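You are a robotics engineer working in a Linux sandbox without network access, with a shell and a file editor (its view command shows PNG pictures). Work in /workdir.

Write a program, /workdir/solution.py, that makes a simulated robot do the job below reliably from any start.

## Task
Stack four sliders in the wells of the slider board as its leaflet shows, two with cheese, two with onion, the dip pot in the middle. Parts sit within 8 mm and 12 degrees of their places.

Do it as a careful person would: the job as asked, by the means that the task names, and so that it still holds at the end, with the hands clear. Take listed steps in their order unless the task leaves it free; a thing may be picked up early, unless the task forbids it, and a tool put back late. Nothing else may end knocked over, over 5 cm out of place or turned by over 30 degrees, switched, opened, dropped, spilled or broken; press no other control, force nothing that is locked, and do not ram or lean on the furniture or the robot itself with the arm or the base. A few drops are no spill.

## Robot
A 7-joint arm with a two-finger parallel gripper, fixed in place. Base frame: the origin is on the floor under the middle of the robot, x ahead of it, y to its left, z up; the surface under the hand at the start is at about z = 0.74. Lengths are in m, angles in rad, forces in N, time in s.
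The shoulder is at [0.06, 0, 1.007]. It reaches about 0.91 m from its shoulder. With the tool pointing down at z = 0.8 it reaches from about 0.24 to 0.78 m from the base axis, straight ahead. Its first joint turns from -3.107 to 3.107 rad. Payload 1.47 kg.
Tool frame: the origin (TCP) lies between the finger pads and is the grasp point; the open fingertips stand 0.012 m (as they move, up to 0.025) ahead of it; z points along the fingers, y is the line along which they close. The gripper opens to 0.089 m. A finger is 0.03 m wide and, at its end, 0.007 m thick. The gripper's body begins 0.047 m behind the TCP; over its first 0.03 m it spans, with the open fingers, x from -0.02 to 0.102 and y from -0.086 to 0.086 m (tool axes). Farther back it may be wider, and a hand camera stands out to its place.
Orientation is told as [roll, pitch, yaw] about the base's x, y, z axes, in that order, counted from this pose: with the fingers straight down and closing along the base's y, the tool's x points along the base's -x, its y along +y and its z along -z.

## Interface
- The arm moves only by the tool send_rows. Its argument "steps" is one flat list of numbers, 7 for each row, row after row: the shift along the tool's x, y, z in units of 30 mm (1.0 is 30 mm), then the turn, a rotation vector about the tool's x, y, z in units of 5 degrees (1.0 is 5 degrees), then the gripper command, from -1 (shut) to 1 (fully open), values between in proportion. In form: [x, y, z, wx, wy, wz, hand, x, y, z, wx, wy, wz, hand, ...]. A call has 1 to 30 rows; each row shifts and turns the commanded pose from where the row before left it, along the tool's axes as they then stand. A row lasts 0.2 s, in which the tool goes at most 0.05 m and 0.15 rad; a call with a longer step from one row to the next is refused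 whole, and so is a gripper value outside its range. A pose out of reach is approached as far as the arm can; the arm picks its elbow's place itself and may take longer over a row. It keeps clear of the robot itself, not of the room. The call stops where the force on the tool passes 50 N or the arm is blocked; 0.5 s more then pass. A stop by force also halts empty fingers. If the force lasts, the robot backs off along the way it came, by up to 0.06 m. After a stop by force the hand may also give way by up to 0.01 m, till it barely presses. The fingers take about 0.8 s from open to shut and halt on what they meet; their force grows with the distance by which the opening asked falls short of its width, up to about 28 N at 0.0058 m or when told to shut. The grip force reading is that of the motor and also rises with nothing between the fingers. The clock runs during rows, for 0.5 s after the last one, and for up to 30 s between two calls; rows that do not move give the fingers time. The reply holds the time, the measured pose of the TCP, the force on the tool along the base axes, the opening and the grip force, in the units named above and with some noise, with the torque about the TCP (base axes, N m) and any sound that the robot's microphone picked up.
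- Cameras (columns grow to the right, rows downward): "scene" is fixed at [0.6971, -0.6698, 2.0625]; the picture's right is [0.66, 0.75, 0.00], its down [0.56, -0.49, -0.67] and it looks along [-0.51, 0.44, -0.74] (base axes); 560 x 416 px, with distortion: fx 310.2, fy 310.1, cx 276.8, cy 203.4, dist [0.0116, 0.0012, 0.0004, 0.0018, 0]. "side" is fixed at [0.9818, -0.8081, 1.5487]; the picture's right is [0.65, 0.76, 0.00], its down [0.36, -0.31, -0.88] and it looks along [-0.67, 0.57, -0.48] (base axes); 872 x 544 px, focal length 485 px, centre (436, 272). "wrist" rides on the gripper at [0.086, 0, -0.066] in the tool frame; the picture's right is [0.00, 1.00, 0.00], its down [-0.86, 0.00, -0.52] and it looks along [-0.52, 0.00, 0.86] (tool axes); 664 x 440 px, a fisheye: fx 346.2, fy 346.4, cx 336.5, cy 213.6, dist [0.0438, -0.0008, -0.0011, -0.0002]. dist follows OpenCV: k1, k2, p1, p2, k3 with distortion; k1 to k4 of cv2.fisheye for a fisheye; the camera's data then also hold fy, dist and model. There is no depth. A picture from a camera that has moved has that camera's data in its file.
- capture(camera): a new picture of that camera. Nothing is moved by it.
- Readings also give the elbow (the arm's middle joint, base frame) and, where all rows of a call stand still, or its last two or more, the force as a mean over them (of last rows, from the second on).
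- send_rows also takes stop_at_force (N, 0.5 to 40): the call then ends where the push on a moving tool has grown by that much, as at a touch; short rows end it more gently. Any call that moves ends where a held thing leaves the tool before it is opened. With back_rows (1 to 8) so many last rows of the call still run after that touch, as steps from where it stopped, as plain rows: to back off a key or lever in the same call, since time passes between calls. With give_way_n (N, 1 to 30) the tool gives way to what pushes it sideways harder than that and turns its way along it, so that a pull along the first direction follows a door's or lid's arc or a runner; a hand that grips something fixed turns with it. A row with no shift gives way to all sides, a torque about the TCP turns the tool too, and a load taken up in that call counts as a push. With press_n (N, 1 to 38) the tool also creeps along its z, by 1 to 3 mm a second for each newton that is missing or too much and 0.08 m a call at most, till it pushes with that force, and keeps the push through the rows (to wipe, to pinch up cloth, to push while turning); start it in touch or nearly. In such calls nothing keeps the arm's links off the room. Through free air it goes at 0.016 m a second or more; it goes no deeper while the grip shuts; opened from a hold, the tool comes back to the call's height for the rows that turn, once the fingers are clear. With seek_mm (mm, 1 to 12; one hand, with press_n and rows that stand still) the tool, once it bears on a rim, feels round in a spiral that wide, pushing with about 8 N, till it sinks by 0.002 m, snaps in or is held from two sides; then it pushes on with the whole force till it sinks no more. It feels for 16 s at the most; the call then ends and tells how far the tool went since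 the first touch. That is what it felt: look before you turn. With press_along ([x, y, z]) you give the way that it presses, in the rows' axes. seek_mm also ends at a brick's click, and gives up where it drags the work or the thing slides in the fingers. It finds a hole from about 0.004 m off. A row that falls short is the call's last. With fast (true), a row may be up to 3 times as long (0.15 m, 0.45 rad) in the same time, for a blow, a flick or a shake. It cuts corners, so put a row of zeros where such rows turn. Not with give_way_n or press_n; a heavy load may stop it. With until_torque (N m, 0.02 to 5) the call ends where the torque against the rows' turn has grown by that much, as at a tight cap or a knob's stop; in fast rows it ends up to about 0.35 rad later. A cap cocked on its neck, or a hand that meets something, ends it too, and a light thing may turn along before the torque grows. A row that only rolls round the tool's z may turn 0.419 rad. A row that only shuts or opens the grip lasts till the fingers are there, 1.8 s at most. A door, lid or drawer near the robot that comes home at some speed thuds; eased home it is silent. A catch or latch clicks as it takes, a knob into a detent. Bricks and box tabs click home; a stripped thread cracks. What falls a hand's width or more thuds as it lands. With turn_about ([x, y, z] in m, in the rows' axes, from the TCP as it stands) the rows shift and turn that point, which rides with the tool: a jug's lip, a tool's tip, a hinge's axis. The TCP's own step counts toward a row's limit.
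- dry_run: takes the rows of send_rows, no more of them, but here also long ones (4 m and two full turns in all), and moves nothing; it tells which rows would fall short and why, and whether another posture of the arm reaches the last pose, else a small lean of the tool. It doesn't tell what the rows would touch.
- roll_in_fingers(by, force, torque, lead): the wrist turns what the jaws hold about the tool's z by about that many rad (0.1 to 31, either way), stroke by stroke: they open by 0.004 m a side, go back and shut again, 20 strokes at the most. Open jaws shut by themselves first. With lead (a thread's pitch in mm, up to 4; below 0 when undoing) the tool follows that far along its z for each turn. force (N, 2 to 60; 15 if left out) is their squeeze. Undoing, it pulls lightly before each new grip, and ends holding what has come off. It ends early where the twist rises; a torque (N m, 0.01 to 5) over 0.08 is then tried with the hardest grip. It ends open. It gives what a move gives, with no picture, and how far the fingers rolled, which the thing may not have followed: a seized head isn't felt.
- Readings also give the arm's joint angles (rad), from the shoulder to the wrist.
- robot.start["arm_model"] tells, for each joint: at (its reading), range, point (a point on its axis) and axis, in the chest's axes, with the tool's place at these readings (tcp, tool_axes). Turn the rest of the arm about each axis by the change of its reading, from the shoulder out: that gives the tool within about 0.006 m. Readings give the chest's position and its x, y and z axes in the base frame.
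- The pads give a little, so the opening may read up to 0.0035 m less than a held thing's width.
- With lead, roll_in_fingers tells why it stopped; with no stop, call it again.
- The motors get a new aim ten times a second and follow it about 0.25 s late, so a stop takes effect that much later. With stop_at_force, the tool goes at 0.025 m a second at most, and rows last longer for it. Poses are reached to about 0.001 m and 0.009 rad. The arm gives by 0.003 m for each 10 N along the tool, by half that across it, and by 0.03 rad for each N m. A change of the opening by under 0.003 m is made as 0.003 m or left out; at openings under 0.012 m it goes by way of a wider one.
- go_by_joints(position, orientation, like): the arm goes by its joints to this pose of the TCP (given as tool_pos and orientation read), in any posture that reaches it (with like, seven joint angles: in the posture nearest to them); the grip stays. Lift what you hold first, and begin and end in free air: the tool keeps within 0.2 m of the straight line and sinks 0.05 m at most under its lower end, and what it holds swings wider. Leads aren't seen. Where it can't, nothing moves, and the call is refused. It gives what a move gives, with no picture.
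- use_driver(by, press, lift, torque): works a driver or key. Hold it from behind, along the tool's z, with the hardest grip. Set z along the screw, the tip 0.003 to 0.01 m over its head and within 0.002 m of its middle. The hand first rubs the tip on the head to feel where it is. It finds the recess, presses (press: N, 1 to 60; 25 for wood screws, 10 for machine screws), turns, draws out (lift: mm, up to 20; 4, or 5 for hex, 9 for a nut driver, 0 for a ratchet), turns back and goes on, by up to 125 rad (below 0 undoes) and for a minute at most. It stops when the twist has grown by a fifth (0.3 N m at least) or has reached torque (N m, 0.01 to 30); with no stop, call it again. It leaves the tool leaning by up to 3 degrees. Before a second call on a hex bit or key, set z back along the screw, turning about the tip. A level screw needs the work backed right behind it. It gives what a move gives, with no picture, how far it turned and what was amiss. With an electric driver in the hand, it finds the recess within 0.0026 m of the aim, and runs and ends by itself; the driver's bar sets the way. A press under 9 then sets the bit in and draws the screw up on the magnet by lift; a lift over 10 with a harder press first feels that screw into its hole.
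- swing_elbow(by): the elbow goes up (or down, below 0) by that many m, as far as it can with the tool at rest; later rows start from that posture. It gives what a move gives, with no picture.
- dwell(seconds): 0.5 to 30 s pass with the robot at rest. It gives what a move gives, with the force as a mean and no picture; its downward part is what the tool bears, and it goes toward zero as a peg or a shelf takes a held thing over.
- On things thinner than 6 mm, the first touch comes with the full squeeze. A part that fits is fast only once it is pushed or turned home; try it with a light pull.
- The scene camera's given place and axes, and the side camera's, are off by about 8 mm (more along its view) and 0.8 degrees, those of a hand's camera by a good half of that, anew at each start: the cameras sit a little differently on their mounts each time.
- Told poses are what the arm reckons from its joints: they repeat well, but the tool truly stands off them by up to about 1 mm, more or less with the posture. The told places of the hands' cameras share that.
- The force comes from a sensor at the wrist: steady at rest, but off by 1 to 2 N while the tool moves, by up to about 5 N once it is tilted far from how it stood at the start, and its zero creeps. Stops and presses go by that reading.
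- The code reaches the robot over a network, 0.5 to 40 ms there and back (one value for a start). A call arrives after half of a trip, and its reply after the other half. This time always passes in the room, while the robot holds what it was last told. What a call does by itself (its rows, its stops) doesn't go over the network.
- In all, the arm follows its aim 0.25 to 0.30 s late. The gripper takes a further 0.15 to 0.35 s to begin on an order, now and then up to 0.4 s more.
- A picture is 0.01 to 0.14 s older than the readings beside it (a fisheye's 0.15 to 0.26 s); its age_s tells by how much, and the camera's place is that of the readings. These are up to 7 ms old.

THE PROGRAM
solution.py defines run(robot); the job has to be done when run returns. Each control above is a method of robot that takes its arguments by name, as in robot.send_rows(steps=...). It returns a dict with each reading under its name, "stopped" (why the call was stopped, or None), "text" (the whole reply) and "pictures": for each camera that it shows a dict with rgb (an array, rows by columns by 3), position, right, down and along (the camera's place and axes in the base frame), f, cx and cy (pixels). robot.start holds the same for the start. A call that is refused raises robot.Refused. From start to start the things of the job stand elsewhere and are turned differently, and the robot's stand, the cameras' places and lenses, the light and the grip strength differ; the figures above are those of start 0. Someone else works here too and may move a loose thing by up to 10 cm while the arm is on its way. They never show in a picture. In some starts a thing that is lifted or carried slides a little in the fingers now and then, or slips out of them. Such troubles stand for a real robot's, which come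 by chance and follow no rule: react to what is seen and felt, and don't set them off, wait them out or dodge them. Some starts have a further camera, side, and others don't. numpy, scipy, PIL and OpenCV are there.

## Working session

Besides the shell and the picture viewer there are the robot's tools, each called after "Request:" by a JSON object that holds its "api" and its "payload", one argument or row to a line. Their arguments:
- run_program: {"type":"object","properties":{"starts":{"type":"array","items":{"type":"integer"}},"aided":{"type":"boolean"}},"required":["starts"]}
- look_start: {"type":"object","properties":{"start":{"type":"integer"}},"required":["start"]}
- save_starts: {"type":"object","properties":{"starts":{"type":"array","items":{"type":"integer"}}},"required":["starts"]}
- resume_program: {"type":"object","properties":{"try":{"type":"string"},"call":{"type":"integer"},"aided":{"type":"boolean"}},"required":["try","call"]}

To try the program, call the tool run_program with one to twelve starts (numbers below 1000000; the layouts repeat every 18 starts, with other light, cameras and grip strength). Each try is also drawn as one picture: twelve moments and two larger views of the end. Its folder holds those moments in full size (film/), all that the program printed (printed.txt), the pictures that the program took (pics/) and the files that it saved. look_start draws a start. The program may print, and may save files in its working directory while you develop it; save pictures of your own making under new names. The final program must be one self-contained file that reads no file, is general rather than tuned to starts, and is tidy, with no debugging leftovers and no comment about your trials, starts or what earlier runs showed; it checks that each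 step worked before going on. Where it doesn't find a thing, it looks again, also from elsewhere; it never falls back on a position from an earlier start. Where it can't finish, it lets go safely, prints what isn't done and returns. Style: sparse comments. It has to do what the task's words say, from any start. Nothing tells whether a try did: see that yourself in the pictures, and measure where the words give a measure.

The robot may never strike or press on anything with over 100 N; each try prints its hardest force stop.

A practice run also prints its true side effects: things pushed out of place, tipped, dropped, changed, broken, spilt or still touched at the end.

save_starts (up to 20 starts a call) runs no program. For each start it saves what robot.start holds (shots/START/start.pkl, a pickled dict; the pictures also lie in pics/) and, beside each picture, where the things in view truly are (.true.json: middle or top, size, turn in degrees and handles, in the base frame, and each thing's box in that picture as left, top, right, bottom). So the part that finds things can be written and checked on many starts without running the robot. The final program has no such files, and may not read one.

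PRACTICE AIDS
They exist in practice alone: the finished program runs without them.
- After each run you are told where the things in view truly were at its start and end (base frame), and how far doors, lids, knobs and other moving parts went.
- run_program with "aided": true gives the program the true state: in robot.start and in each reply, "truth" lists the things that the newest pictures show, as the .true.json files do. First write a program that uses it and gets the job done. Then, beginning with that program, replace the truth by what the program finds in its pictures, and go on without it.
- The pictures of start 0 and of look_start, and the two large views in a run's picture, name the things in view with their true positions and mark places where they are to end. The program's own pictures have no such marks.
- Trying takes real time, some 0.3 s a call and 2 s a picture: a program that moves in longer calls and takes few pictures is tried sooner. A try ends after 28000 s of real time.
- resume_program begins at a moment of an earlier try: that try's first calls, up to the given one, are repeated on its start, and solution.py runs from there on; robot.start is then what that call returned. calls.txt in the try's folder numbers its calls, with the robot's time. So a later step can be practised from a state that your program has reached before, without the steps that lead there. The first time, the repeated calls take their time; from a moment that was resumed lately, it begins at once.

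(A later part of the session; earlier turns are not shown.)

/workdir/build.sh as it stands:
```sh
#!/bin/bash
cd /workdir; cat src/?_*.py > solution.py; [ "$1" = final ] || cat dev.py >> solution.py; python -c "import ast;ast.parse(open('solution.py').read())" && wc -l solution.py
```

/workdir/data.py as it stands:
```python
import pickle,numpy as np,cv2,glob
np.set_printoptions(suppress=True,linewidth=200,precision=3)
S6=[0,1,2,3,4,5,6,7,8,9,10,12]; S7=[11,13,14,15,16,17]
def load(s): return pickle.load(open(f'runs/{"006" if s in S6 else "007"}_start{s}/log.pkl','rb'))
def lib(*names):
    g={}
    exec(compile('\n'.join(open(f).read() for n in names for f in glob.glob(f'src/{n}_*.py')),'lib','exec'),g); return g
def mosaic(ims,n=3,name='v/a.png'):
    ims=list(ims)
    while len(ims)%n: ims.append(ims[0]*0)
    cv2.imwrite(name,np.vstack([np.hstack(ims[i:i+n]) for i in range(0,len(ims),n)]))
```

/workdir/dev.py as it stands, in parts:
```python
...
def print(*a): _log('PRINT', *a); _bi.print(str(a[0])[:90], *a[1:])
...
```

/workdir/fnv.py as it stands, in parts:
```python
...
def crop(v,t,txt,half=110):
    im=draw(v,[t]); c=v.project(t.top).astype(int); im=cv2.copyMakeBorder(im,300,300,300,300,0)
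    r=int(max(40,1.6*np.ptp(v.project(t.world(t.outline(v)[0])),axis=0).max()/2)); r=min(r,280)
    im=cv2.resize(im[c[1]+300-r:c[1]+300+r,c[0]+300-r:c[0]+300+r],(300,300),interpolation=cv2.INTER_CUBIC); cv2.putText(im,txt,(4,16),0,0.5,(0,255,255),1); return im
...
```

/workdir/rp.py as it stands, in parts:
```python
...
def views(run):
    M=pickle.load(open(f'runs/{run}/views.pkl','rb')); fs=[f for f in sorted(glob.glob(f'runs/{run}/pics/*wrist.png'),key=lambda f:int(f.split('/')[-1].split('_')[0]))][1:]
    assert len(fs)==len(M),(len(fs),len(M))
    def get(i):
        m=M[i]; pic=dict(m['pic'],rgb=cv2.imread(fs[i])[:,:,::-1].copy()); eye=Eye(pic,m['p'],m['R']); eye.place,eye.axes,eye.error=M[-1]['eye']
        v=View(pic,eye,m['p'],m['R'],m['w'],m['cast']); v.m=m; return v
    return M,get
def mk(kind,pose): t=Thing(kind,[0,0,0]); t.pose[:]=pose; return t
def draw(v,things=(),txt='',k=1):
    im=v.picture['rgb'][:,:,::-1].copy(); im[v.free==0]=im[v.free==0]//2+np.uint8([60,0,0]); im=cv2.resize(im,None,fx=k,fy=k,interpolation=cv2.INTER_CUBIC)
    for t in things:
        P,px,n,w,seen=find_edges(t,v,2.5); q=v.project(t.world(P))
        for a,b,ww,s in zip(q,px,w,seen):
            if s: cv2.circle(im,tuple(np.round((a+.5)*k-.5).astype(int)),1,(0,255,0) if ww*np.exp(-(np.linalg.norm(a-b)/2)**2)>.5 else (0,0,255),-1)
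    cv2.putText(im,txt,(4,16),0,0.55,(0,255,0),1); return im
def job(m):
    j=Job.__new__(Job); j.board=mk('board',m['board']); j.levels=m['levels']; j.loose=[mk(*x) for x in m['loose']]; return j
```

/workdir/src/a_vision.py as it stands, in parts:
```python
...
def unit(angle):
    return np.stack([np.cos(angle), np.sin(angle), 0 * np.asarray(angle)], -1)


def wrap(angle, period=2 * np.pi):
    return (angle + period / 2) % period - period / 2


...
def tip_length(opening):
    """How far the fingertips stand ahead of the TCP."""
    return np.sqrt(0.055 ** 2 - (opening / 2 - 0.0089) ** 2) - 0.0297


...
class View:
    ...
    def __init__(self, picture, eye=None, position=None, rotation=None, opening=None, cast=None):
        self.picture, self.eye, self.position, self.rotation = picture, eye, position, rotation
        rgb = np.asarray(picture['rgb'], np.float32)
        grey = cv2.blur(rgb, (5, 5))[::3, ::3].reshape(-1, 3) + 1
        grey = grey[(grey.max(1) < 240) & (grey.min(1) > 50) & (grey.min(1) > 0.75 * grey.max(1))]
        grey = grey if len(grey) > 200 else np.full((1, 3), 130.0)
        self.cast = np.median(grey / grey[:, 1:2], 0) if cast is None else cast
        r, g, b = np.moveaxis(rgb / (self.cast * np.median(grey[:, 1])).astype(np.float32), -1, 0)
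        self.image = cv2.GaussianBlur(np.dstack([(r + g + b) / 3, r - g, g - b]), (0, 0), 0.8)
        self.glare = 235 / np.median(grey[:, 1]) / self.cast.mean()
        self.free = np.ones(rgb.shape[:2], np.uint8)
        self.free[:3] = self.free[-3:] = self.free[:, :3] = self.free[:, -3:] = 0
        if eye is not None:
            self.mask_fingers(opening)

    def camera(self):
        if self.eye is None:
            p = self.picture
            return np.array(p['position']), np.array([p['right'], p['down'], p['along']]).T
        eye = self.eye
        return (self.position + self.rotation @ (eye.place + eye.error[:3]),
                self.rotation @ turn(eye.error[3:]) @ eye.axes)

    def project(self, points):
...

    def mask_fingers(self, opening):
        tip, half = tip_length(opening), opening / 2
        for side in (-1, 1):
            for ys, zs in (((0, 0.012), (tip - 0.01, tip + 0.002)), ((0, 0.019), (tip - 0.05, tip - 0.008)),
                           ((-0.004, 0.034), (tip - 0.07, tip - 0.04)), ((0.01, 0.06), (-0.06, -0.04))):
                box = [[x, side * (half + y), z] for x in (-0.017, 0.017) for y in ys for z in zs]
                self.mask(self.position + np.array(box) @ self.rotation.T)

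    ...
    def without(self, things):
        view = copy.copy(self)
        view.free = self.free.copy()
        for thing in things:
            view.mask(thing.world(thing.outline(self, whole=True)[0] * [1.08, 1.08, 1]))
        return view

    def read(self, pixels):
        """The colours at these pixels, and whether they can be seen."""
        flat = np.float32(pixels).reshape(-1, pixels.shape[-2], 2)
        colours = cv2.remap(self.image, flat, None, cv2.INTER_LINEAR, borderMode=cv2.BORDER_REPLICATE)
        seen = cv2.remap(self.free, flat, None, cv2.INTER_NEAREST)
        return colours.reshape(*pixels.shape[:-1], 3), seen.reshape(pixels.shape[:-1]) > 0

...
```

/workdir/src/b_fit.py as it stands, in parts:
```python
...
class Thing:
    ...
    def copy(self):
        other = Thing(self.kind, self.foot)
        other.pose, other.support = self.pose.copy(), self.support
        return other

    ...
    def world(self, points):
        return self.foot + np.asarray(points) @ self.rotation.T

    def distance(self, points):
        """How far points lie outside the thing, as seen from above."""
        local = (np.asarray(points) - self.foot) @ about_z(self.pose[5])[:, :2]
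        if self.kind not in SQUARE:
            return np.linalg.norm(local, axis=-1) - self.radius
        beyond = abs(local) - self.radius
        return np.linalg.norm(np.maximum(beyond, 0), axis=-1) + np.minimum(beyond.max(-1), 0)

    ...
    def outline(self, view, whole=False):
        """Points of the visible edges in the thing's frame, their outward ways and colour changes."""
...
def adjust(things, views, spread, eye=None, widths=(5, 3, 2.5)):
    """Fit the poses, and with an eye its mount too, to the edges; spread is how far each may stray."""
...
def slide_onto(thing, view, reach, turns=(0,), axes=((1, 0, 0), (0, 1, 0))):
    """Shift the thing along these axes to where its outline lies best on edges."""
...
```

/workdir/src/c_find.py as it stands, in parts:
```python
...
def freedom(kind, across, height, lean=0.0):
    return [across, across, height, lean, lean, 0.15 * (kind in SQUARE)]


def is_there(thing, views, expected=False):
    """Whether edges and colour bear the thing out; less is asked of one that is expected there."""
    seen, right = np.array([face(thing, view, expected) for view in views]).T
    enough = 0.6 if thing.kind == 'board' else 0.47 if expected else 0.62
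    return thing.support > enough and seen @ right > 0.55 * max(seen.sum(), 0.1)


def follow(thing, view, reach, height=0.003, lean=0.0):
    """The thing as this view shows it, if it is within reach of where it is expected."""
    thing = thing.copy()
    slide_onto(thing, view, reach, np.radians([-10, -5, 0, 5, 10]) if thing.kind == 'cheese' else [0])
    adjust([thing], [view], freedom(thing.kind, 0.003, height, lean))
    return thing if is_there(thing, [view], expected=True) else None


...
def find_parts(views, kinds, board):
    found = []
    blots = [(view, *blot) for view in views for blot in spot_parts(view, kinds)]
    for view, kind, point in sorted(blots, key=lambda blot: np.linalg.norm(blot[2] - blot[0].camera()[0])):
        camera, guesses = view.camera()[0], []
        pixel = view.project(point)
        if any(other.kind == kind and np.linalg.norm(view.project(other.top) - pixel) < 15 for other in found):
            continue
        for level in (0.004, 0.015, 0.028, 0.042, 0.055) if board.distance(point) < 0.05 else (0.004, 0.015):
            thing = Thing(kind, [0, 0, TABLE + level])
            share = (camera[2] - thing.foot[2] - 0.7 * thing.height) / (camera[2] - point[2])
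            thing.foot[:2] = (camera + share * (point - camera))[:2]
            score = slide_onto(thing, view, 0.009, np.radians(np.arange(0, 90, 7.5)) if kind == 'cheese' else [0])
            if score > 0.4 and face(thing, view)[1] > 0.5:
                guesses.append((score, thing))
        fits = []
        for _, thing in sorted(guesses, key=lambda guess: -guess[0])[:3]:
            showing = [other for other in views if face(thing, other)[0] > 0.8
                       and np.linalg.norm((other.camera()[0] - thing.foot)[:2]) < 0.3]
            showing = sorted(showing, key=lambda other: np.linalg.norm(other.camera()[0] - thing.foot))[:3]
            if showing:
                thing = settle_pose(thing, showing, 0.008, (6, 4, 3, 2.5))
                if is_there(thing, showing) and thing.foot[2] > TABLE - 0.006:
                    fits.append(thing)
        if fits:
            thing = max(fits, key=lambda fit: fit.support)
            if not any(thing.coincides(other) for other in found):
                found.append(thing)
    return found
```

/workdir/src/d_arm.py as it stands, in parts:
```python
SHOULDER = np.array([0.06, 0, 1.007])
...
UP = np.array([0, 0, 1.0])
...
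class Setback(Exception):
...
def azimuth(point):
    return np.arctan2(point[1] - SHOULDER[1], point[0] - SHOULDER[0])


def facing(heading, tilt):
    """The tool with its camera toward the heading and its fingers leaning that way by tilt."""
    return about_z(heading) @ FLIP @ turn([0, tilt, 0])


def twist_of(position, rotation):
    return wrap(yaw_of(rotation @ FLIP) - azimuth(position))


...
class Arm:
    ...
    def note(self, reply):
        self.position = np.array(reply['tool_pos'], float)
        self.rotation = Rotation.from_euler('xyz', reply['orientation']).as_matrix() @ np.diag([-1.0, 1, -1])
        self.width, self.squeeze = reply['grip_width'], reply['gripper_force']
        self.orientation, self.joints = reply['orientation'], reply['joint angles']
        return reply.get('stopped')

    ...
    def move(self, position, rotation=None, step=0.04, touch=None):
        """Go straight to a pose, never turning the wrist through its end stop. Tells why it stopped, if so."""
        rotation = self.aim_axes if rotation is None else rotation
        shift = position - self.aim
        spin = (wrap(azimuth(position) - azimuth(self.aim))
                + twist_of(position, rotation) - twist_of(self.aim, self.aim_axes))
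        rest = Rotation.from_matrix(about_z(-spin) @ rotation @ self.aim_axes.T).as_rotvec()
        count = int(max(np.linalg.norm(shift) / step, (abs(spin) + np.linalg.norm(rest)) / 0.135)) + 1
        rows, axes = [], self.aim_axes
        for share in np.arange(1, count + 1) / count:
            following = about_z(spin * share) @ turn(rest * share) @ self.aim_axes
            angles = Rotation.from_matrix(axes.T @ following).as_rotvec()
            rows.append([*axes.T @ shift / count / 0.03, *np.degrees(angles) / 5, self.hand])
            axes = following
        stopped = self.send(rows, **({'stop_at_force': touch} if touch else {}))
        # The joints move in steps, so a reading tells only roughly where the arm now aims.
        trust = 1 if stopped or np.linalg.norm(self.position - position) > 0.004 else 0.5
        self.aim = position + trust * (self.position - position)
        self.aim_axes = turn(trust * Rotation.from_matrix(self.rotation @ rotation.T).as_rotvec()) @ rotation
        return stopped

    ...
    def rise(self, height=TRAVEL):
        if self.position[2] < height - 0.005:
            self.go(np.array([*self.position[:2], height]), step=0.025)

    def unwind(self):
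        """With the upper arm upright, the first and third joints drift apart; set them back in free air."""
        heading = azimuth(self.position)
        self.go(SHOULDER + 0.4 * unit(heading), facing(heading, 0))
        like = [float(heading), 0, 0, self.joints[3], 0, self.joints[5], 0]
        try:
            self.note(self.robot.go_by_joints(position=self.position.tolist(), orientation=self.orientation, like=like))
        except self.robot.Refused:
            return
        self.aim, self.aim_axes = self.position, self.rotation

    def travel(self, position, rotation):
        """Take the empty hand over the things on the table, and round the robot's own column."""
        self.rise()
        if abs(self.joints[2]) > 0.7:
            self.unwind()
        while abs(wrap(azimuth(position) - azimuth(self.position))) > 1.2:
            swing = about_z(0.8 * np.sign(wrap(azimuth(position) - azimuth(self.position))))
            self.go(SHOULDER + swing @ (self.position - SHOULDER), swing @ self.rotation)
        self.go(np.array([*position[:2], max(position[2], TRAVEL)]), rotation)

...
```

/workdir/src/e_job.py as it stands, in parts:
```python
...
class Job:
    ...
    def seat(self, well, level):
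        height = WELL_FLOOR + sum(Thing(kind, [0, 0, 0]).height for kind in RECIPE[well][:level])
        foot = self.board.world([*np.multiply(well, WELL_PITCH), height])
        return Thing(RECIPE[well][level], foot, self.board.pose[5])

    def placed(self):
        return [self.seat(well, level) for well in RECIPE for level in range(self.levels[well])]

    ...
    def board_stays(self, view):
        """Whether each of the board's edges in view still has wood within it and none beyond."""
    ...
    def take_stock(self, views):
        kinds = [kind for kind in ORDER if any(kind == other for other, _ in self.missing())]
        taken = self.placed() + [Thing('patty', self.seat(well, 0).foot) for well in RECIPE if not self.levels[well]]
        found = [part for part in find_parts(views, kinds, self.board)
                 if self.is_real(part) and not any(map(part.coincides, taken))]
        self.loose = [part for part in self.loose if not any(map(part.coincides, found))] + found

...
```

View /workdir/runs/022_start33/film.png

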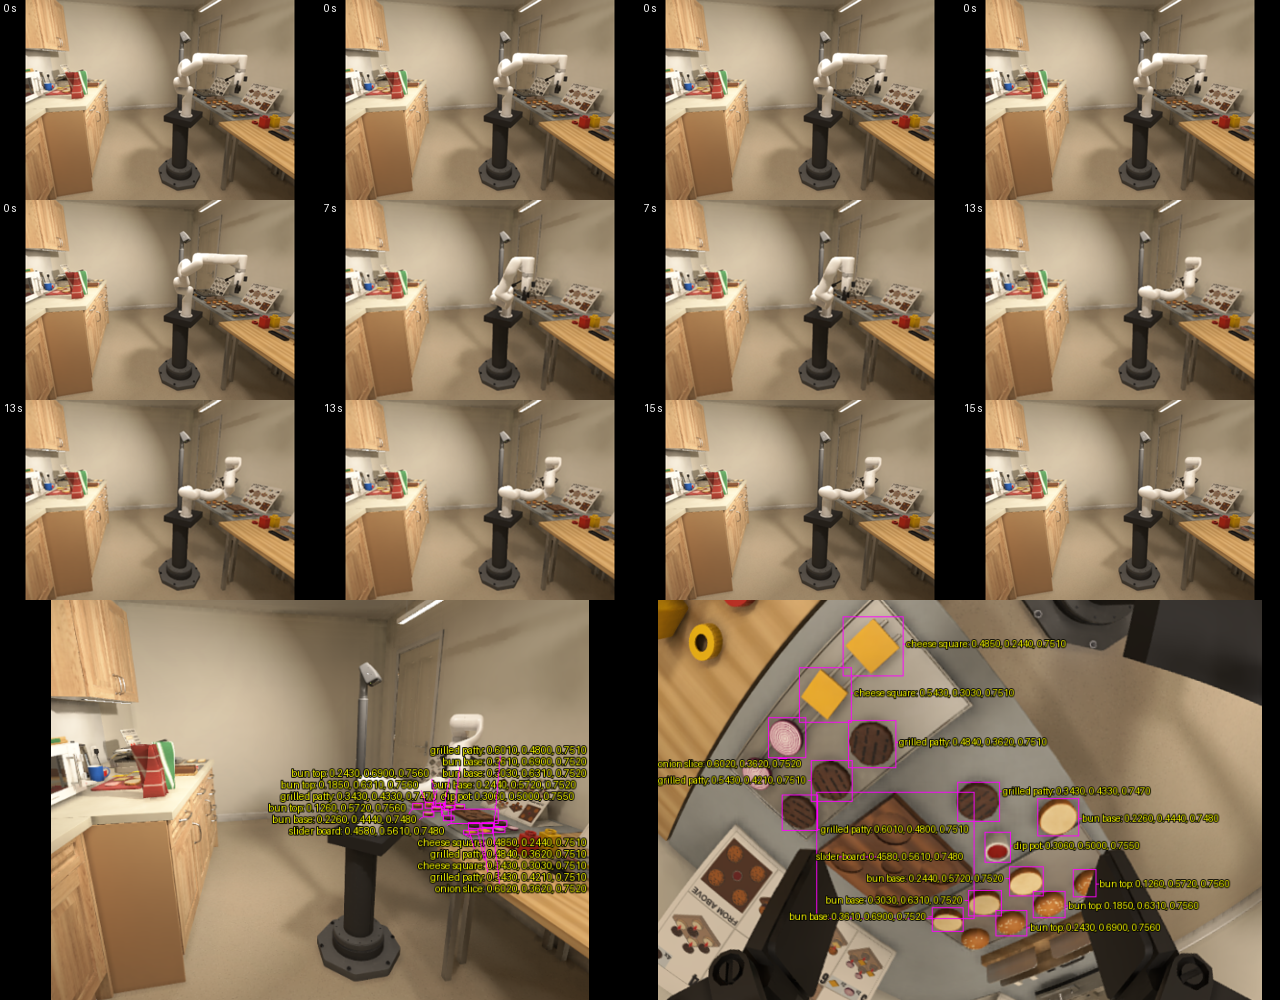

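```bash
cd /workdir && for d in runs/01[4789]_* runs/022_*; do echo -n "${d:5} "; head -1 $d/trace.txt | sed 's/.*\. 1 //; s/F \[.*q/q/'; done | sort -t t -k3 -n | awk '!s[$2$3$4]++' ; grep -h -A3 UNWIND runs/019_start22/trace.txt runs/018_start15/trace.txt| cut -c1-170 | head -20; python - <<'E'
import glob,re,numpy as np
d=[]
for f in glob.glob('/workdir/runs/0[12][2789]*/trace.txt'):
    if 'start33' in f: continue
    for l in list(open(f))[6:]:
        m=re.search(r'\. \d+ (\[.*?\]) (\[.*?\]).* q ((?:\S+ ){7})',l)
        if m:
            p=eval(m[1]); o=eval(m[2]); q=[float(x) for x in m[3].split()]; az=np.arctan2(p[1],p[0]-.06)
            d.append([q[0]-az,q[1],q[2],q[4],q[5],q[6],(o[2]+np.pi-az+q[6]+np.pi)%(2*np.pi)-np.pi])
print(np.percentile(d,[0,0.1,1,50,99,99.9,100],axis=0).round(2))
E
```

```text
014_start1 [0.2777, 0.2619, 1.0314] [0.002, 0.0, -0.002] q7 -2.27 
014_start2 [0.306, 0.3502, 1.0807] [0.0, 0.0, 0.0] q7 -2.19 
014_start3 [0.4245, 0.2705, 1.0198] [0.0, 0.0, 0.0] q7 -2.50 
014_start4 [0.0954, 0.5179, 1.0107] [0.0, 0.0, 0.0] q7 -1.64 
014_start5 [0.1341, 0.4741, 0.992] [0.0, 0.0, 0.0] q7 -1.72 
014_start6 [0.4101, 0.2146, 1.0339] [0.002, 0.0, 0.002] q7 -2.51 
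017_start7 [0.0793, 0.4082, 1.01] [0.0, 0.0, 0.0] q 1.5 -0.2 0.0 2.2 0.0 1.2 -1.6 
017_start8 [0.4604, 0.0482, 1.0553] [0.001, 0.0, -0.002] q 1.6 -0.7 -1.0 2.0 -0.6 1.6 -2.5 
017_start9 [0.1714, 0.4811, 0.9815] [0.0, 0.0, 0.0] q 1.3 0.1 0.0 1.9 0.0 1.2 -1.8 
017_start10 [0.449, 0.1125, 1.0263] [0.0, 0.0, 0.0] q 1.7 -0.7 -1.1 2.1 -0.6 1.5 -2.3 
017_start11 [0.2431, 0.455, 1.0016] [0.0, 0.0, 0.0] q 1.2 0.0 0.0 1.9 0.0 1.2 -2.0 
018_start12 [0.1407, 0.383, 1.0171] [-0.002, 0.0, 0.0] q 1.4 -0.3 -0.0 2.2 -0.0 1.2 -1.8 
018_start13 [0.3864, 0.0905, 1.065] [-0.002, 0.0, 0.0] q 1.1 -0.6 -0.6 2.2 -0.4 1.5 -2.5 
018_start14 [0.4557, 0.0811, 0.9971] [0.0, 0.0, 0.0] q 1.6 -0.7 -1.1 2.2 -0.7 1.4 -2.4 
018_start15 [0.4084, 0.1892, 1.0208] [0.0, 0.0, 0.0] q 1.1 -0.3 -0.5 2.2 -0.2 1.3 -2.5 
018_start16 [0.4452, 0.2947, 1.0189] [-0.002, 0.0, 0.004] q 0.6 0.0 0.1 1.9 -0.0 1.3 -2.5 
018_start17 [0.4179, 0.3325, 1.0149] [0.0, 0.0, 0.0] q 0.7 0.0 0.0 1.9 -0.0 1.2 -2.4 
019_start18 [0.1807, 0.4241, 1.0013] [0.0, 0.0, 0.0] q 1.3 -0.1 0.0 2.1 0.0 1.2 -1.9 
019_start19 [-0.0104, 0.4275, 1.0378] [0.002, 0.0, 0.0] q 1.7 -0.2 0.0 2.0 0.0 1.3 -1.4 
019_start20 [0.3257, 0.2607, 0.9996] [0.0, 0.0, 0.0] q 0.7 -0.3 0.0 2.3 0.0 1.2 -2.4 
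019_start21 [0.1061, 0.3715, 1.0571] [0.002, 0.0, 0.0] q 1.4 -0.4 0.0 2.1 0.0 1.4 -1.7 
019_start22 [0.2234, 0.3191, 1.0021] [0.0, 0.0, 0.0] q 1.1 -0.4 -0.0 2.3 -0.0 1.2 -2.0 
019_start23 [0.3994, 0.3546, 1.0614] [0.0, 0.0, 0.0] q 0.8 0.0 0.0 1.7 -0.0 1.4 -2.3 
019_start24 [0.0429, 0.3885, 0.9843] [0.0, 0.0, 0.0] q 1.6 -0.3 0.0 2.3 0.0 1.1 -1.5 
019_start25 [0.1422, 0.4338, 1.0269] [0.0, 0.0, 0.0] q 1.3 -0.1 0.0 2.0 0.0 1.3 -1.8 
019_start26 [0.4441, 0.128, 1.0014] [-0.002, -0.002, 0.005] q 1.6 -0.6 -1.1 2.2 -0.5 1.3 -2.4 
022_start27 [0.1444, 0.5081, 0.9958] [0.0, 0.002, -0.002] q 1.4 0.1 0.0 1.8 -0.0 1.2 -1.7 
022_start28 [0.4598, 0.0536, 1.0091] [0.0, 0.0, 0.0] q 1.6 -0.8 -1.1 2.1 -0.7 1.5 -2.4 
022_start29 [0.2859, 0.3152, 1.0771] [-0.002, 0.0, 0.002] q 0.8 -0.3 0.1 2.0 0.0 1.4 -2.2 
022_start30 [0.4378, 0.3062, 1.0443] [0.0, 0.0, 0.0] q 0.6 0.0 0.0 1.8 -0.0 1.3 -2.5 
022_start31 [0.4634, 0.2654, 1.0253] [0.0, 0.0, 0.0] q 0.5 0.0 0.1 1.9 0.0 1.3 -2.6 
022_start32 [0.1727, 0.3566, 1.0378] [0.0, 0.0, 0.0] q 1.3 -0.4 -0.0 2.2 -0.0 1.3 -1.9 
022_start33 [0.5059, -0.0314, 1.0631] [-0.002, 0.0, 0.0] q 1.5 -0.6 -1.2 1.9 -0.6 1.5 -2.7 
022_start34 [0.4591, 0.0585, 1.0262] [0.0, 0.0, -0.001] q 1.6 -0.8 -1.1 2.1 -0.7 1.5 -2.4 
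022_start35 [0.281, 0.3346, 0.9777] [0.0, 0.0, 0.0] q 1.0 -0.2 -0.0 2.3 -0.0 1.1 -2.2 
 288.8 UNWIND [1.873, 0.428, -0.84, 1.972, 0.347, 0.71, 0.223]
 290.5    . 218 [0.2512, 0.3516, 1.0076] [0.0, 0.014, -2.065] F [0.0, 0.3, 0.0] w 0.0889 0.0 q 2.0 -0.4 -0.8 2.2 -0.3 1.2 0.3 
 292.4    . 219 [0.2517, 0.352, 1.0075] [0.003, 0.016, -2.061] F [0.1, 0.1, -0.1] w 0.0889 0.1 q 1.1 -0.3 0.0 2.2 0.0 1.2 -0.0 
 293.9    . 220 [0.2496, 0.4912, 0.9105] [-0.005, 0.412, -1.948] F [0.0, 0.4, 0.3] w 0.0889 0.1 q 1.1 0.0 0.1 2.3 -0.0 0.4 0.0 
--
 525.6 UNWIND [1.864, 0.166, -0.716, 2.154, 0.143, 0.866, 0.424]
 527.0    . 398 [0.2166, 0.3679, 1.0063] [0.003, 0.0, -1.976] F [-0.2, -0.3, -0.1] w 0.0889 0.0 q 1.9 -0.3 -0.7 2.2 -0.2 1.2 0.2 
 528.6    . 399 [0.2166, 0.3681, 1.0057] [0.003, 0.0, -1.976] F [0.0, 0.0, 0.2] w 0.0889 0.1 q 1.2 -0.3 0.0 2.2 0.0 1.2 0.0 
 530.1    . 400 [0.2498, 0.4918, 0.9108] [0.003, 0.41, -1.937] F [0.1, 0.4, 0.3] w 0.0889 0.0 q 1.2 0.0 0.1 2.3 -0.0 0.4 0.0 
--
  41.5 UNWIND [1.429, -0.112, -0.859, 2.187, -0.14, 0.649, 0.101]
  49.1    . 35 [0.3994, 0.2103, 1.0069] [0.002, 0.004, -2.59] F [0.1, -0.4, 0.1] w 0.0499 0.1 q 1.4 -0.4 -0.7 2.2 -0.3 1.2 0.2 
  51.5    . 36 [0.3997, 0.2096, 1.0076] [0.005, 0.005, -2.588] F [-0.1, 0.3, 0.0] w 0.0499 0.1 q 0.6 -0.3 -0.0 2.2 -0.0 1.2 0.0 
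  53.9    . 37 [0.306, 0.5021, 0.8805] [0.0, -0.002, -2.033] F [0.4, 0.5, 0.2] w 0.0499 0.0 q 0.9 0.4 0.3 1.8 -0.1 1.0 0.1 
[[-0.77 -0.6  -0.9  -0.6   0.2  -1.5  -0.44]
 [-0.65 -0.4  -0.8  -0.5   0.2  -1.5  -0.4 ]
 [-0.5  -0.2  -0.7  -0.4   0.3  -0.6  -0.3 ]
 [ 0.06  0.5  -0.1   0.    0.8   0.1  -0.  ]
 [ 0.69  1.1   0.5   0.4   1.2   0.8   0.29]
 [ 0.87  1.2   0.7   0.6   1.3   1.5   0.39]
 [ 0.93  1.3   0.7   0.6   1.4   1.5   0.62]]
```

```bash
cd /workdir && python - <<'E'
p='src/d_arm.py'; s=open(p).read()
s=s.replace("""        spin = (wrap(azimuth(position) - azimuth(self.aim))
                + twist_of(position, rotation) - twist_of(self.aim, self.aim_axes))
""","""        twist = wrap(twist_of(self.aim, self.aim_axes) + self.joints[6]) - self.joints[6]
        spin = wrap(azimuth(position) - azimuth(self.aim)) + twist_of(position, rotation) - twist
""")
i=s.index("    def unwind(self):"); j=s.index("        while abs(wrap(azimuth(position)")
s=s[:i]+'''    def unwind(self):
        """With the upper arm upright, the first and third joints drift apart; set them back in free air."""
        heading = float(azimuth(self.position))
        position = SHOULDER + 0.4 * unit(heading)
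        if stopped := self.move(position, facing(heading, 0)):
            raise Setback(f'the arm was held up ({stopped})')
        try:
            self.note(self.robot.go_by_joints(position=position.tolist(), orientation=[0, 0, wrap(heading + np.pi)],
                                              like=[heading, -0.3, 0, 2.2, 0, 1.2, 0]))
        except self.robot.Refused:
            return
        self.aim, self.aim_axes = self.position, self.rotation

    def travel(self, position, rotation):
        """Take the empty hand over the things on the table, and round the robot's own column."""
        self.rise()
        if abs(self.joints[2]) > 0.7 or abs(self.joints[6]) > 2.5 or abs(self.joints[0] - azimuth(self.position)) > 1.2:
            self.unwind()
'''+s[j:]
s=s.replace("""        self.width, self.squeeze = reply['grip_width'], reply['gripper_force']
        self.orientation, self.joints = reply['orientation'], reply['joint angles']
""","""        self.width, self.squeeze, self.joints = reply['grip_width'], reply['gripper_force'], reply['joint angles']
""")
open(p,'w').write(s)
E
grep -B3 NOTSIT runs/022_start27/trace.txt runs/022_start31/trace.txt | grep -v '   \. ' | cut -c6-150
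cat > bs.py <<'E'
from rp import *
import sys
def show(run,i):
    M,get=views(run); v=get(i); m=M[i]; j=job(m); held=mk(*m['held']); j.in_hand=lambda:held
    view=v.without([*j.placed(),*j.loose,held])
    points,out,_=j.board.outline(view)
    side=((view.camera()[0]-j.board.foot)@j.board.rotation*out).sum(1)>j.board.radius
    bands=np.array([points-0.004*out,points+0.005*out-np.outer(side,j.board.height*UP)])
    px=view.project(j.board.world(bands)); c,seen=view.read(px); l,r,y=np.moveaxis(c,-1,0); wood=(r>0.1*l)&(r>y)
    im=draw(view,k=2)
    for b in (0,1):
        for p,s,w,cc in zip(px[b],seen[b],wood[b],c[b]):
            if s:
                cv2.circle(im,tuple((p*2).astype(int)),3,(0,255,0) if w==(b==0) else (0,0,255),-1)
                if w!=(b==0): print(b,cc)
    print(j.board_stays(v)); cv2.imwrite('v/a.png',im)
show(sys.argv[1],int(sys.argv[2]))
E
python bs.py 022_start27 33
```

```text
022_start27/trace.txt- 311.2 follow patty [454.5, 564.5, 767.9] lean 0.2 sup 0.77 ERR [0.5, -1.5, -0.1] tilt 0
022_start27/trace.txt- 311.2 follow base [525.1, 488.6, 751.6] lean 0.6 sup 0.72 ERR [0.0, -0.4, -0.4] tilt 0
022_start27/trace.txt- 311.2 follow patty [382.8, 497.8, 767.5] lean 0.1 sup 0.74 ERR [5.8, -0.2, -0.5] tilt 0
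022_start27/trace.txt: 311.2 NOTSIT (-1, 1) 1

022_start27/trace.txt- 411.7 follow onion [456.0, 565.1, 781.7] lean 0.3 sup 0.54 ERR [-161.0, 282.1, 33.2] tilt 0
022_start27/trace.txt- 411.7 follow patty [525.8, 487.7, 767.7] lean 0.2 sup 0.81 ERR [0.8, -0.3, -0.3] tilt 0
022_start27/trace.txt- 411.7 follow patty [382.9, 497.9, 767.5] lean 0.2 sup 0.75 ERR [5.9, -0.1, -0.5] tilt 0
022_start27/trace.txt: 411.7 NOTSIT (-1, 1) 1

022_start27/trace.txt- 451.0 follow onion [455.8, 565.5, 781.9] lean 0.7 sup 0.54 ERR [-69.2, 76.4, 0.4] tilt 0
022_start27/trace.txt- 451.0 follow onion [525.0, 488.3, 782.1] lean 1.2 sup 0.60 ERR [-0.1, -0.6, 0.6] tilt 0
022_start27/trace.txt- 451.0 follow patty [382.9, 497.7, 767.4] lean 0.2 sup 0.75 ERR [5.8, -0.3, -0.6] tilt 0
022_start27/trace.txt: 451.0 NOTSIT (-1, 1) 1

022_start31/trace.txt- 395.2 follow board [353.2, 450.5, 739.3] lean 0.0 sup 0.99 ERR [-0.8, 0.5, -0.2] tilt 0 dyaw 0.0
022_start31/trace.txt- 395.2 follow pot [353.0, 450.1, 751.5] lean 0.0 sup 0.98 ERR [-1.0, 0.1, -0.5] tilt 0
022_start31/trace.txt- 395.2 follow onion [364.9, 515.8, 781.5] lean 0.3 sup 0.57 ERR [-122.1, 276.8, 33.0] tilt 0
022_start31/trace.txt: 395.2 NOTSIT (1, 1) 2
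0 [0.772 0.057 0.05 ]
0 [0.785 0.06  0.047]
0 [0.772 0.058 0.049]
0 [0.771 0.061 0.042]
0 [0.769 0.06  0.045]
0 [0.765 0.058 0.046]
False
```

View /workdir/v/a.png

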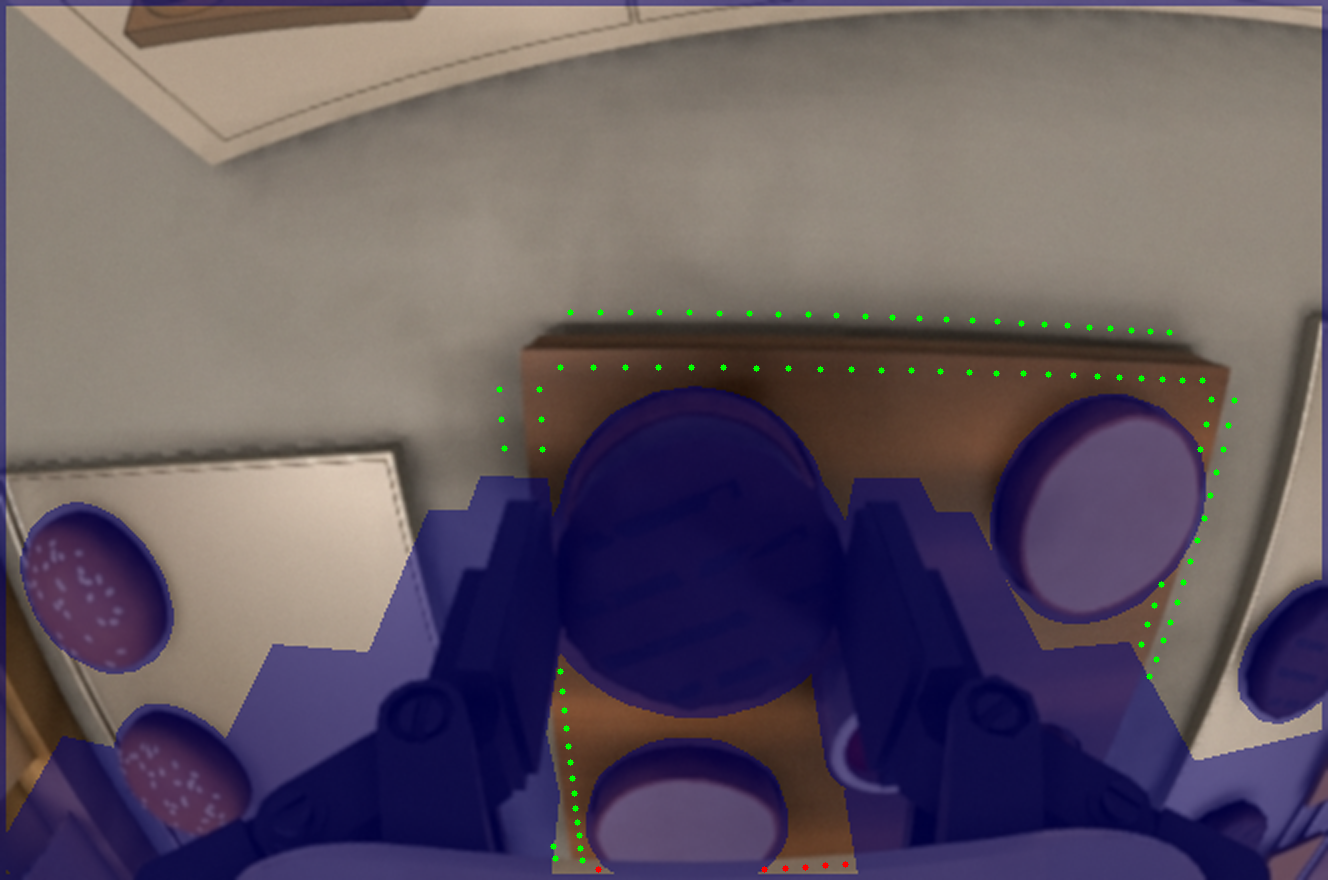

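```bash
cd /workdir && python - <<'E'
p='src/a_vision.py'; s=open(p).read()
s=s.replace("""((0.01, 0.06), (-0.06, -0.04))):
""","""((0.01, 0.06), (-0.06, -0.04)),
                           ((-half, 0.01), (-0.06, -0.048))):
""")
open(p,'w').write(s)
E
python bs.py 022_start27 33; cp v/a.png v/b.png
for r in 30 31; do echo == $r; grep -v '   \. ' runs/022_start$r/trace.txt | awk '/slipped/{c=34} c&&c--' | grep -v 'follow board\|follow pot\|PLAN\|BOARD' | cut -c1-120 | head -48; done
```

```text
0 [0.772 0.057 0.05 ]
0 [0.785 0.06  0.047]
0 [0.772 0.058 0.049]
0 [0.771 0.061 0.042]
0 [0.769 0.06  0.045]
0 [0.765 0.058 0.046]
False
== 30
 561.2 PRINT Trying again: the bun top slipped out of the fingers.
 567.9 PIC 77
 570.0 PIC 78
 570.0 STOCK top [99.4, 661.9, 744.9] lean 0.0 sup 0.97 ERR [0.4, -0.1, 1.4] tilt 0
 570.0 STOCK top [371.4, 559.2, 770.2] lean 0.0 sup 0.63 ERR [-9.6, 5.2, -18.3] tilt 0
 573.0 PIC 79
 573.0 follow top [310.8, 631.1, 788.7] lean 0.1 sup 0.97 ERR [-70.2, 77.1, 0.2] tilt 0
 573.0 follow top [382.0, 553.6, 788.7] lean 0.2 sup 0.96 ERR [1.1, -0.4, 0.2] tilt 0
 573.0 follow cheese [235.1, 559.2, 782.3] lean 0.8 sup 0.91 ERR [0.1, 0.2, 0.8] tilt 0 dyaw -0.4
 573.0 follow top [304.6, 483.4, 786.8] lean 0.2 sup 0.94 ERR [0.6, -0.6, 0.3] tilt 0
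 573.0 PICK top [371.4, 559.2, 770.2] lean 0.0 sup 0.63 ERR [-9.6, 5.2, -18.3] tilt 0
 577.5 PIC 80
 577.5 follow None top [371.4, 559.2, 770.2] lean 0.0 sup 0.63 ERR [-9.6, 5.2, -18.3] tilt 0
 577.5 PRINT Trying again: the bun top is no longer where it was seen.
 582.0 PIC 81
 584.1 PIC 82
 584.1 STOCK top [99.6, 662.1, 743.6] lean 0.0 sup 0.98 ERR [0.6, 0.1, 0.1] tilt 0
 586.5 PIC 83
 586.5 follow top [311.0, 631.3, 788.7] lean 0.0 sup 0.97 ERR [-70.0, 77.3, 0.2] tilt 0
 586.5 follow top [382.1, 553.6, 788.8] lean 0.2 sup 0.97 ERR [1.2, -0.4, 0.3] tilt 0
 586.5 follow cheese [235.1, 559.4, 782.3] lean 0.8 sup 0.91 ERR [0.2, 0.4, 0.8] tilt 0 dyaw -0.5
 586.5 follow top [304.5, 483.5, 786.8] lean 0.1 sup 0.95 ERR [0.5, -0.5, 0.3] tilt 0
 586.5 PICK top [99.6, 662.1, 743.6] lean 0.0 sup 0.98 ERR [0.6, 0.1, 0.1] tilt 0
 590.0 PIC 84
 590.0 follow top [99.7, 661.7, 743.8] lean 0.0 sup 0.98 ERR [0.7, -0.3, 0.3] tilt 0
 590.0 settle_pose top [99.7, 661.7, 743.8] lean 0.0 sup 0.98 ERR [0.7, -0.3, 0.3] tilt 0
 595.8 PIC 85
 595.8 follow top [99.6, 661.7, 744.2] lean 0.0 sup 0.95 ERR [0.6, -0.3, 0.7] tilt 0
 607.8 PRINT Trying again: the bun top slipped out of the fingers.
 614.6 PIC 86
 616.7 PIC 87
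 616.7 STOCK top [129.7, 641.0, 744.1] lean 0.0 sup 0.98 ERR [-0.3, -0.0, 0.6] tilt 0
 619.6 PIC 88
 619.6 follow top [310.6, 631.5, 788.7] lean 0.0 sup 0.97 ERR [-70.4, 77.5, 0.2] tilt 0
 619.6 follow top [381.9, 554.1, 788.7] lean 0.2 sup 0.95 ERR [0.9, 0.0, 0.2] tilt 0
 619.6 follow cheese [235.0, 559.5, 782.4] lean 0.9 sup 0.91 ERR [0.0, 0.5, 0.9] tilt 0 dyaw -0.4
 619.6 follow top [304.5, 483.7, 786.8] lean 0.1 sup 0.92 ERR [0.6, -0.2, 0.3] tilt 0
 619.6 PICK top [129.7, 641.0, 744.1] lean 0.0 sup 0.98 ERR [-0.3, -0.0, 0.6] tilt 0
 622.4 PIC 89
 622.4 follow top [129.8, 640.7, 743.9] lean 0.0 sup 0.97 ERR [-0.2, -0.3, 0.4] tilt 0
 622.4 settle_pose top [129.8, 640.7, 743.9] lean 0.0 sup 0.97 ERR [-0.2, -0.3, 0.4] tilt 0
 627.4 PIC 90
 627.4 follow top [129.9, 641.0, 744.2] lean 0.0 sup 0.95 ERR [-0.1, -0.0, 0.7] tilt 0
 627.4 settle_pose top [129.8, 640.8, 744.1] lean 0.0 sup 0.96 ERR [-0.2, -0.2, 0.6] tilt 0
 634.1 GRIPPED 0.0551 4.6
 634.1 PLACE (-1, 1) top [234.1, 559.2, 787.0] lean 0.0 sup 0.00 ERR [-69.9, 75.2, 0.5] tilt 0
 639.0 PIC 91
 639.0 HOLD0 top [234.4, 559.3, 801.4] lean 0.1 sup 0.96 ERR [0.5, 0.3, -0.1] tilt 0
== 31
 306.3 PRINT Trying again: the patty slipped out of the fingers.
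 312.6 PIC 45
 314.9 PIC 46
 314.9 STOCK top [211.0, 675.5, 742.8] lean 0.0 sup 0.94 ERR [56.0, 60.5, -0.7] tilt 0
 314.9 STOCK onion [486.1, 239.1, 749.7] lean 0.0 sup 0.90 ERR [-0.9, 0.1, 1.2] tilt 0
 314.9 STOCK cheese [427.9, 179.7, 748.3] lean 0.0 sup 0.89 ERR [-0.1, -0.3, -0.2] tilt 0 dyaw 0.4
 314.9 STOCK patty [318.4, 222.0, 745.9] lean 0.0 sup 0.92 ERR [-0.6, 0.0, -0.1] tilt 6
 314.9 STOCK top [166.3, 342.5, 737.9] lean 0.0 sup 0.97 ERR [-1.7, -0.5, -1.6] tilt 0
 314.9 STOCK cheese [369.1, 119.9, 747.3] lean 0.0 sup 0.87 ERR [-0.9, -1.1, -1.2] tilt 0 dyaw 0.1
 314.9 STOCK onion [541.3, 299.5, 753.3] lean 0.0 sup 0.83 ERR [54.3, 60.5, 4.8] tilt 0
 314.9 STOCK patty [366.8, 502.6, 784.1] lean 11.0 sup 0.89 ERR [9.5, -21.5, 16.0] tilt 0
 314.9 STOCK top [152.3, 616.5, 740.8] lean 0.0 sup 0.98 ERR [-2.7, 1.5, -2.7] tilt 0
 314.9 STOCK top [85.3, 544.7, 741.6] lean 0.0 sup 0.98 ERR [-2.7, 0.7, -1.9] tilt 0
 318.3 PIC 47
 318.3 follow patty [423.7, 448.2, 767.4] lean 0.1 sup 0.67 ERR [-3.3, 2.2, -0.6] tilt 0
 318.3 follow patty [279.0, 453.7, 767.8] lean 0.6 sup 0.82 ERR [-0.9, -0.2, -0.2] tilt 0
 318.3 follow base [350.0, 377.6, 751.5] lean 0.3 sup 0.79 ERR [-0.0, 0.7, -0.5] tilt 0
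 318.3 PICK patty [366.8, 502.6, 784.1] lean 11.0 sup 0.89 ERR [9.5, -21.5, 16.0] tilt 0
 322.1 PIC 48
 322.1 follow None patty [366.8, 502.6, 784.1] lean 11.0 sup 0.89 ERR [9.5, -21.5, 16.0] tilt 0
 322.1 PRINT Trying again: the patty is no longer where it was seen.
 326.1 PIC 49
 328.2 PIC 50
 328.2 STOCK onion [486.1, 239.1, 749.7] lean 0.0 sup 0.90 ERR [-0.9, 0.1, 1.2] tilt 0
 328.2 STOCK cheese [427.9, 179.7, 748.3] lean 0.0 sup 0.89 ERR [-0.1, -0.3, -0.2] tilt 0 dyaw 0.4
 328.2 STOCK patty [318.4, 222.0, 745.9] lean 0.0 sup 0.92 ERR [-0.6, 0.0, -0.1] tilt 6
 328.2 STOCK top [166.3, 342.5, 737.9] lean 0.0 sup 0.97 ERR [-1.7, -0.5, -1.6] tilt 0
 328.2 STOCK cheese [369.1, 119.9, 747.3] lean 0.0 sup 0.87 ERR [-0.9, -1.1, -1.2] tilt 0 dyaw 0.1
 328.2 STOCK top [209.9, 676.3, 741.1] lean 0.0 sup 0.97 ERR [54.9, 61.3, -2.4] tilt 0
 328.2 STOCK top [151.5, 615.6, 739.2] lean 0.0 sup 0.99 ERR [-3.5, 0.6, -4.3] tilt 0
 328.2 STOCK onion [542.9, 301.6, 754.2] lean 0.0 sup 0.87 ERR [55.9, 62.6, 5.7] tilt 0
 383.8 PRINT Trying again: the onion slipped out of the fingers.
 390.4 PIC 58
 392.6 PIC 59
 392.6 STOCK onion [486.1, 239.1, 749.7] lean 0.0 sup 0.90 ERR [-0.9, 0.1, 1.2] tilt 0
 392.6 STOCK cheese [427.9, 179.7, 748.3] lean 0.0 sup 0.89 ERR [-0.1, -0.3, -0.2] tilt 0 dyaw 0.4
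 392.6 STOCK top [166.3, 342.5, 737.9] lean 0.0 sup 0.97 ERR [-1.7, -0.5, -1.6] tilt 0
 392.6 STOCK cheese [369.1, 119.9, 747.3] lean 0.0 sup 0.87 ERR [-0.9, -1.1, -1.2] tilt 0 dyaw 0.1
 392.6 STOCK top [86.1, 543.7, 742.0] lean 0.0 sup 0.97 ERR [-1.9, -0.3, -1.5] tilt 0
 392.6 STOCK onion [364.2, 515.5, 780.4] lean 0.0 sup 0.65 ERR [-122.8, 276.5, 31.9] tilt 0
 392.6 STOCK top [210.0, 675.9, 742.1] lean 0.0 sup 0.97 ERR [55.0, 60.9, -1.4] tilt 0
 392.6 STOCK top [152.6, 615.3, 742.2] lean 0.0 sup 0.96 ERR [-2.4, 0.3, -1.3] tilt 0
 395.2 PIC 60
 395.2 follow onion [364.9, 515.8, 781.5] lean 0.3 sup 0.57 ERR [-122.1, 276.8, 33.0] tilt 0
 395.2 NOTSIT (1, 1) 2
 395.2 follow patty [423.7, 448.6, 767.4] lean 0.2 sup 0.70 ERR [-3.3, 2.6, -0.6] tilt 0
 395.2 follow patty [279.2, 453.9, 767.9] lean 0.8 sup 0.85 ERR [-0.7, -0.0, -0.1] tilt 0
 395.2 follow patty [348.7, 378.1, 767.5] lean 0.4 sup 0.76 ERR [-0.2, 0.1, -0.5] tilt 0
```

```bash
cd /workdir && python - <<'E'
p='src/a_vision.py'; s=open(p).read()
s=s.replace("""((0.01, 0.06), (-0.06, -0.04)),
                           ((-half, 0.01), (-0.06, -0.048))):
""","""((0.01, 0.06), (-0.06, -0.04))):
""")
s=s.replace("""    def mask_fingers(self, opening):
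        tip, half = tip_length(opening), opening / 2
""","""    def mask_gripper(self, opening):
        self.free[-len(self.free) // 12:] = 0
        tip, half = tip_length(opening), opening / 2
""").replace("self.mask_fingers(","self.mask_gripper(")
open(p,'w').write(s)
p='src/c_find.py'; s=open(p).read()
s=s.replace("""            if showing:
""","""            # On the board a part may lie at any height, and it takes two views to tell which.
            if len(showing) > (board.distance(thing.foot) < 0):
""")
open(p,'w').write(s)
E
python bs.py 022_start27 33
cat > ts.py <<'E'
# replay take_stock on given pictures
from rp import *
import sys
for a in sys.argv[1:]:
    run,pics=a.split(':'); M,get=views(run); pics=[int(x) for x in pics.split(',')]
    j=job(M[pics[-1]]); j.loose=[]; j.take_stock([get(i) for i in pics])
    print(a,[(t.kind,(t.foot*1000).round().tolist(),round(t.support,2)) for t in j.loose if j.board.distance(t.foot)<0.05], len(j.loose))
E
python ts.py 022_start30:77,78 022_start31:45,46 022_start31:58,59
python - <<'E'
from rp import *
M,get=views('022_start27'); 
import re
pic=None
for l in open('runs/022_start27/trace.txt'):
    if ' PIC ' in l: pic=int(l.split()[-1])
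    if 'NOTSIT' in l: break
from fnv import crop
v=get(pic); j=job(M[pic]); s=j.seat((-1,1),1); r=follow(s,v,0.01,0.001,0.03); t=s.copy(); adjust([t],[v],freedom('patty',0.003,0.001,0.03)); print(t.support,(t.foot-s.foot)*1000,r.support)
mosaic([crop(v,s,'seat'),crop(v,r,'follow'),crop(v,t,'local')],3)
E
```

```text
True
022_start30:77,78 [] 1
022_start31:45,46 [] 8
022_start31:58,59 [('onion', [364.0, 515.0, 780.0], np.float64(0.65))] 3
0.7802534081983971 [0.16  0.232 0.394] 0.737214441046248
```

View /workdir/v/a.png

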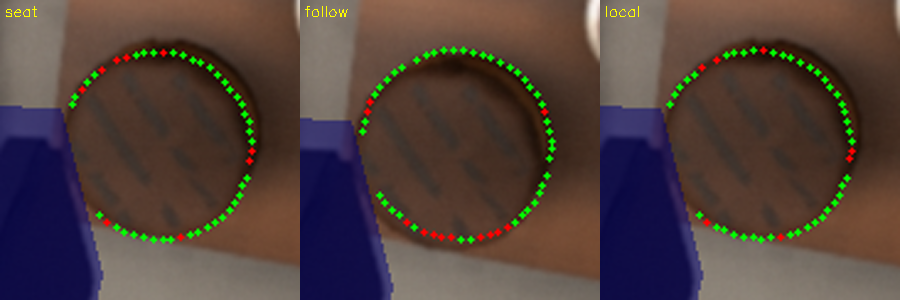

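```bash
cd /workdir && python - <<'E'
p='src/c_find.py'; s=open(p).read()
s=s.replace("""    thing = thing.copy()
    slide_onto(thing, view, reach, np.radians([-10, -5, 0, 5, 10]) if thing.kind == 'cheese' else [0])
    adjust([thing], [view], freedom(thing.kind, 0.003, height, lean))
    return thing if is_there(thing, [view], expected=True) else None
""","""    guesses = thing.copy(), thing.copy()
    slide_onto(guesses[0], view, reach, np.radians([-10, -5, 0, 5, 10]) if thing.kind == 'cheese' else [0])
    for guess in guesses:
        adjust([guess], [view], freedom(thing.kind, 0.003, height, lean))
    best = max(guesses, key=lambda guess: guess.support)
    return best if is_there(best, [view], expected=True) else None
""")
open(p,'w').write(s)
E
./build.sh
```

```text
1083 solution.py
```

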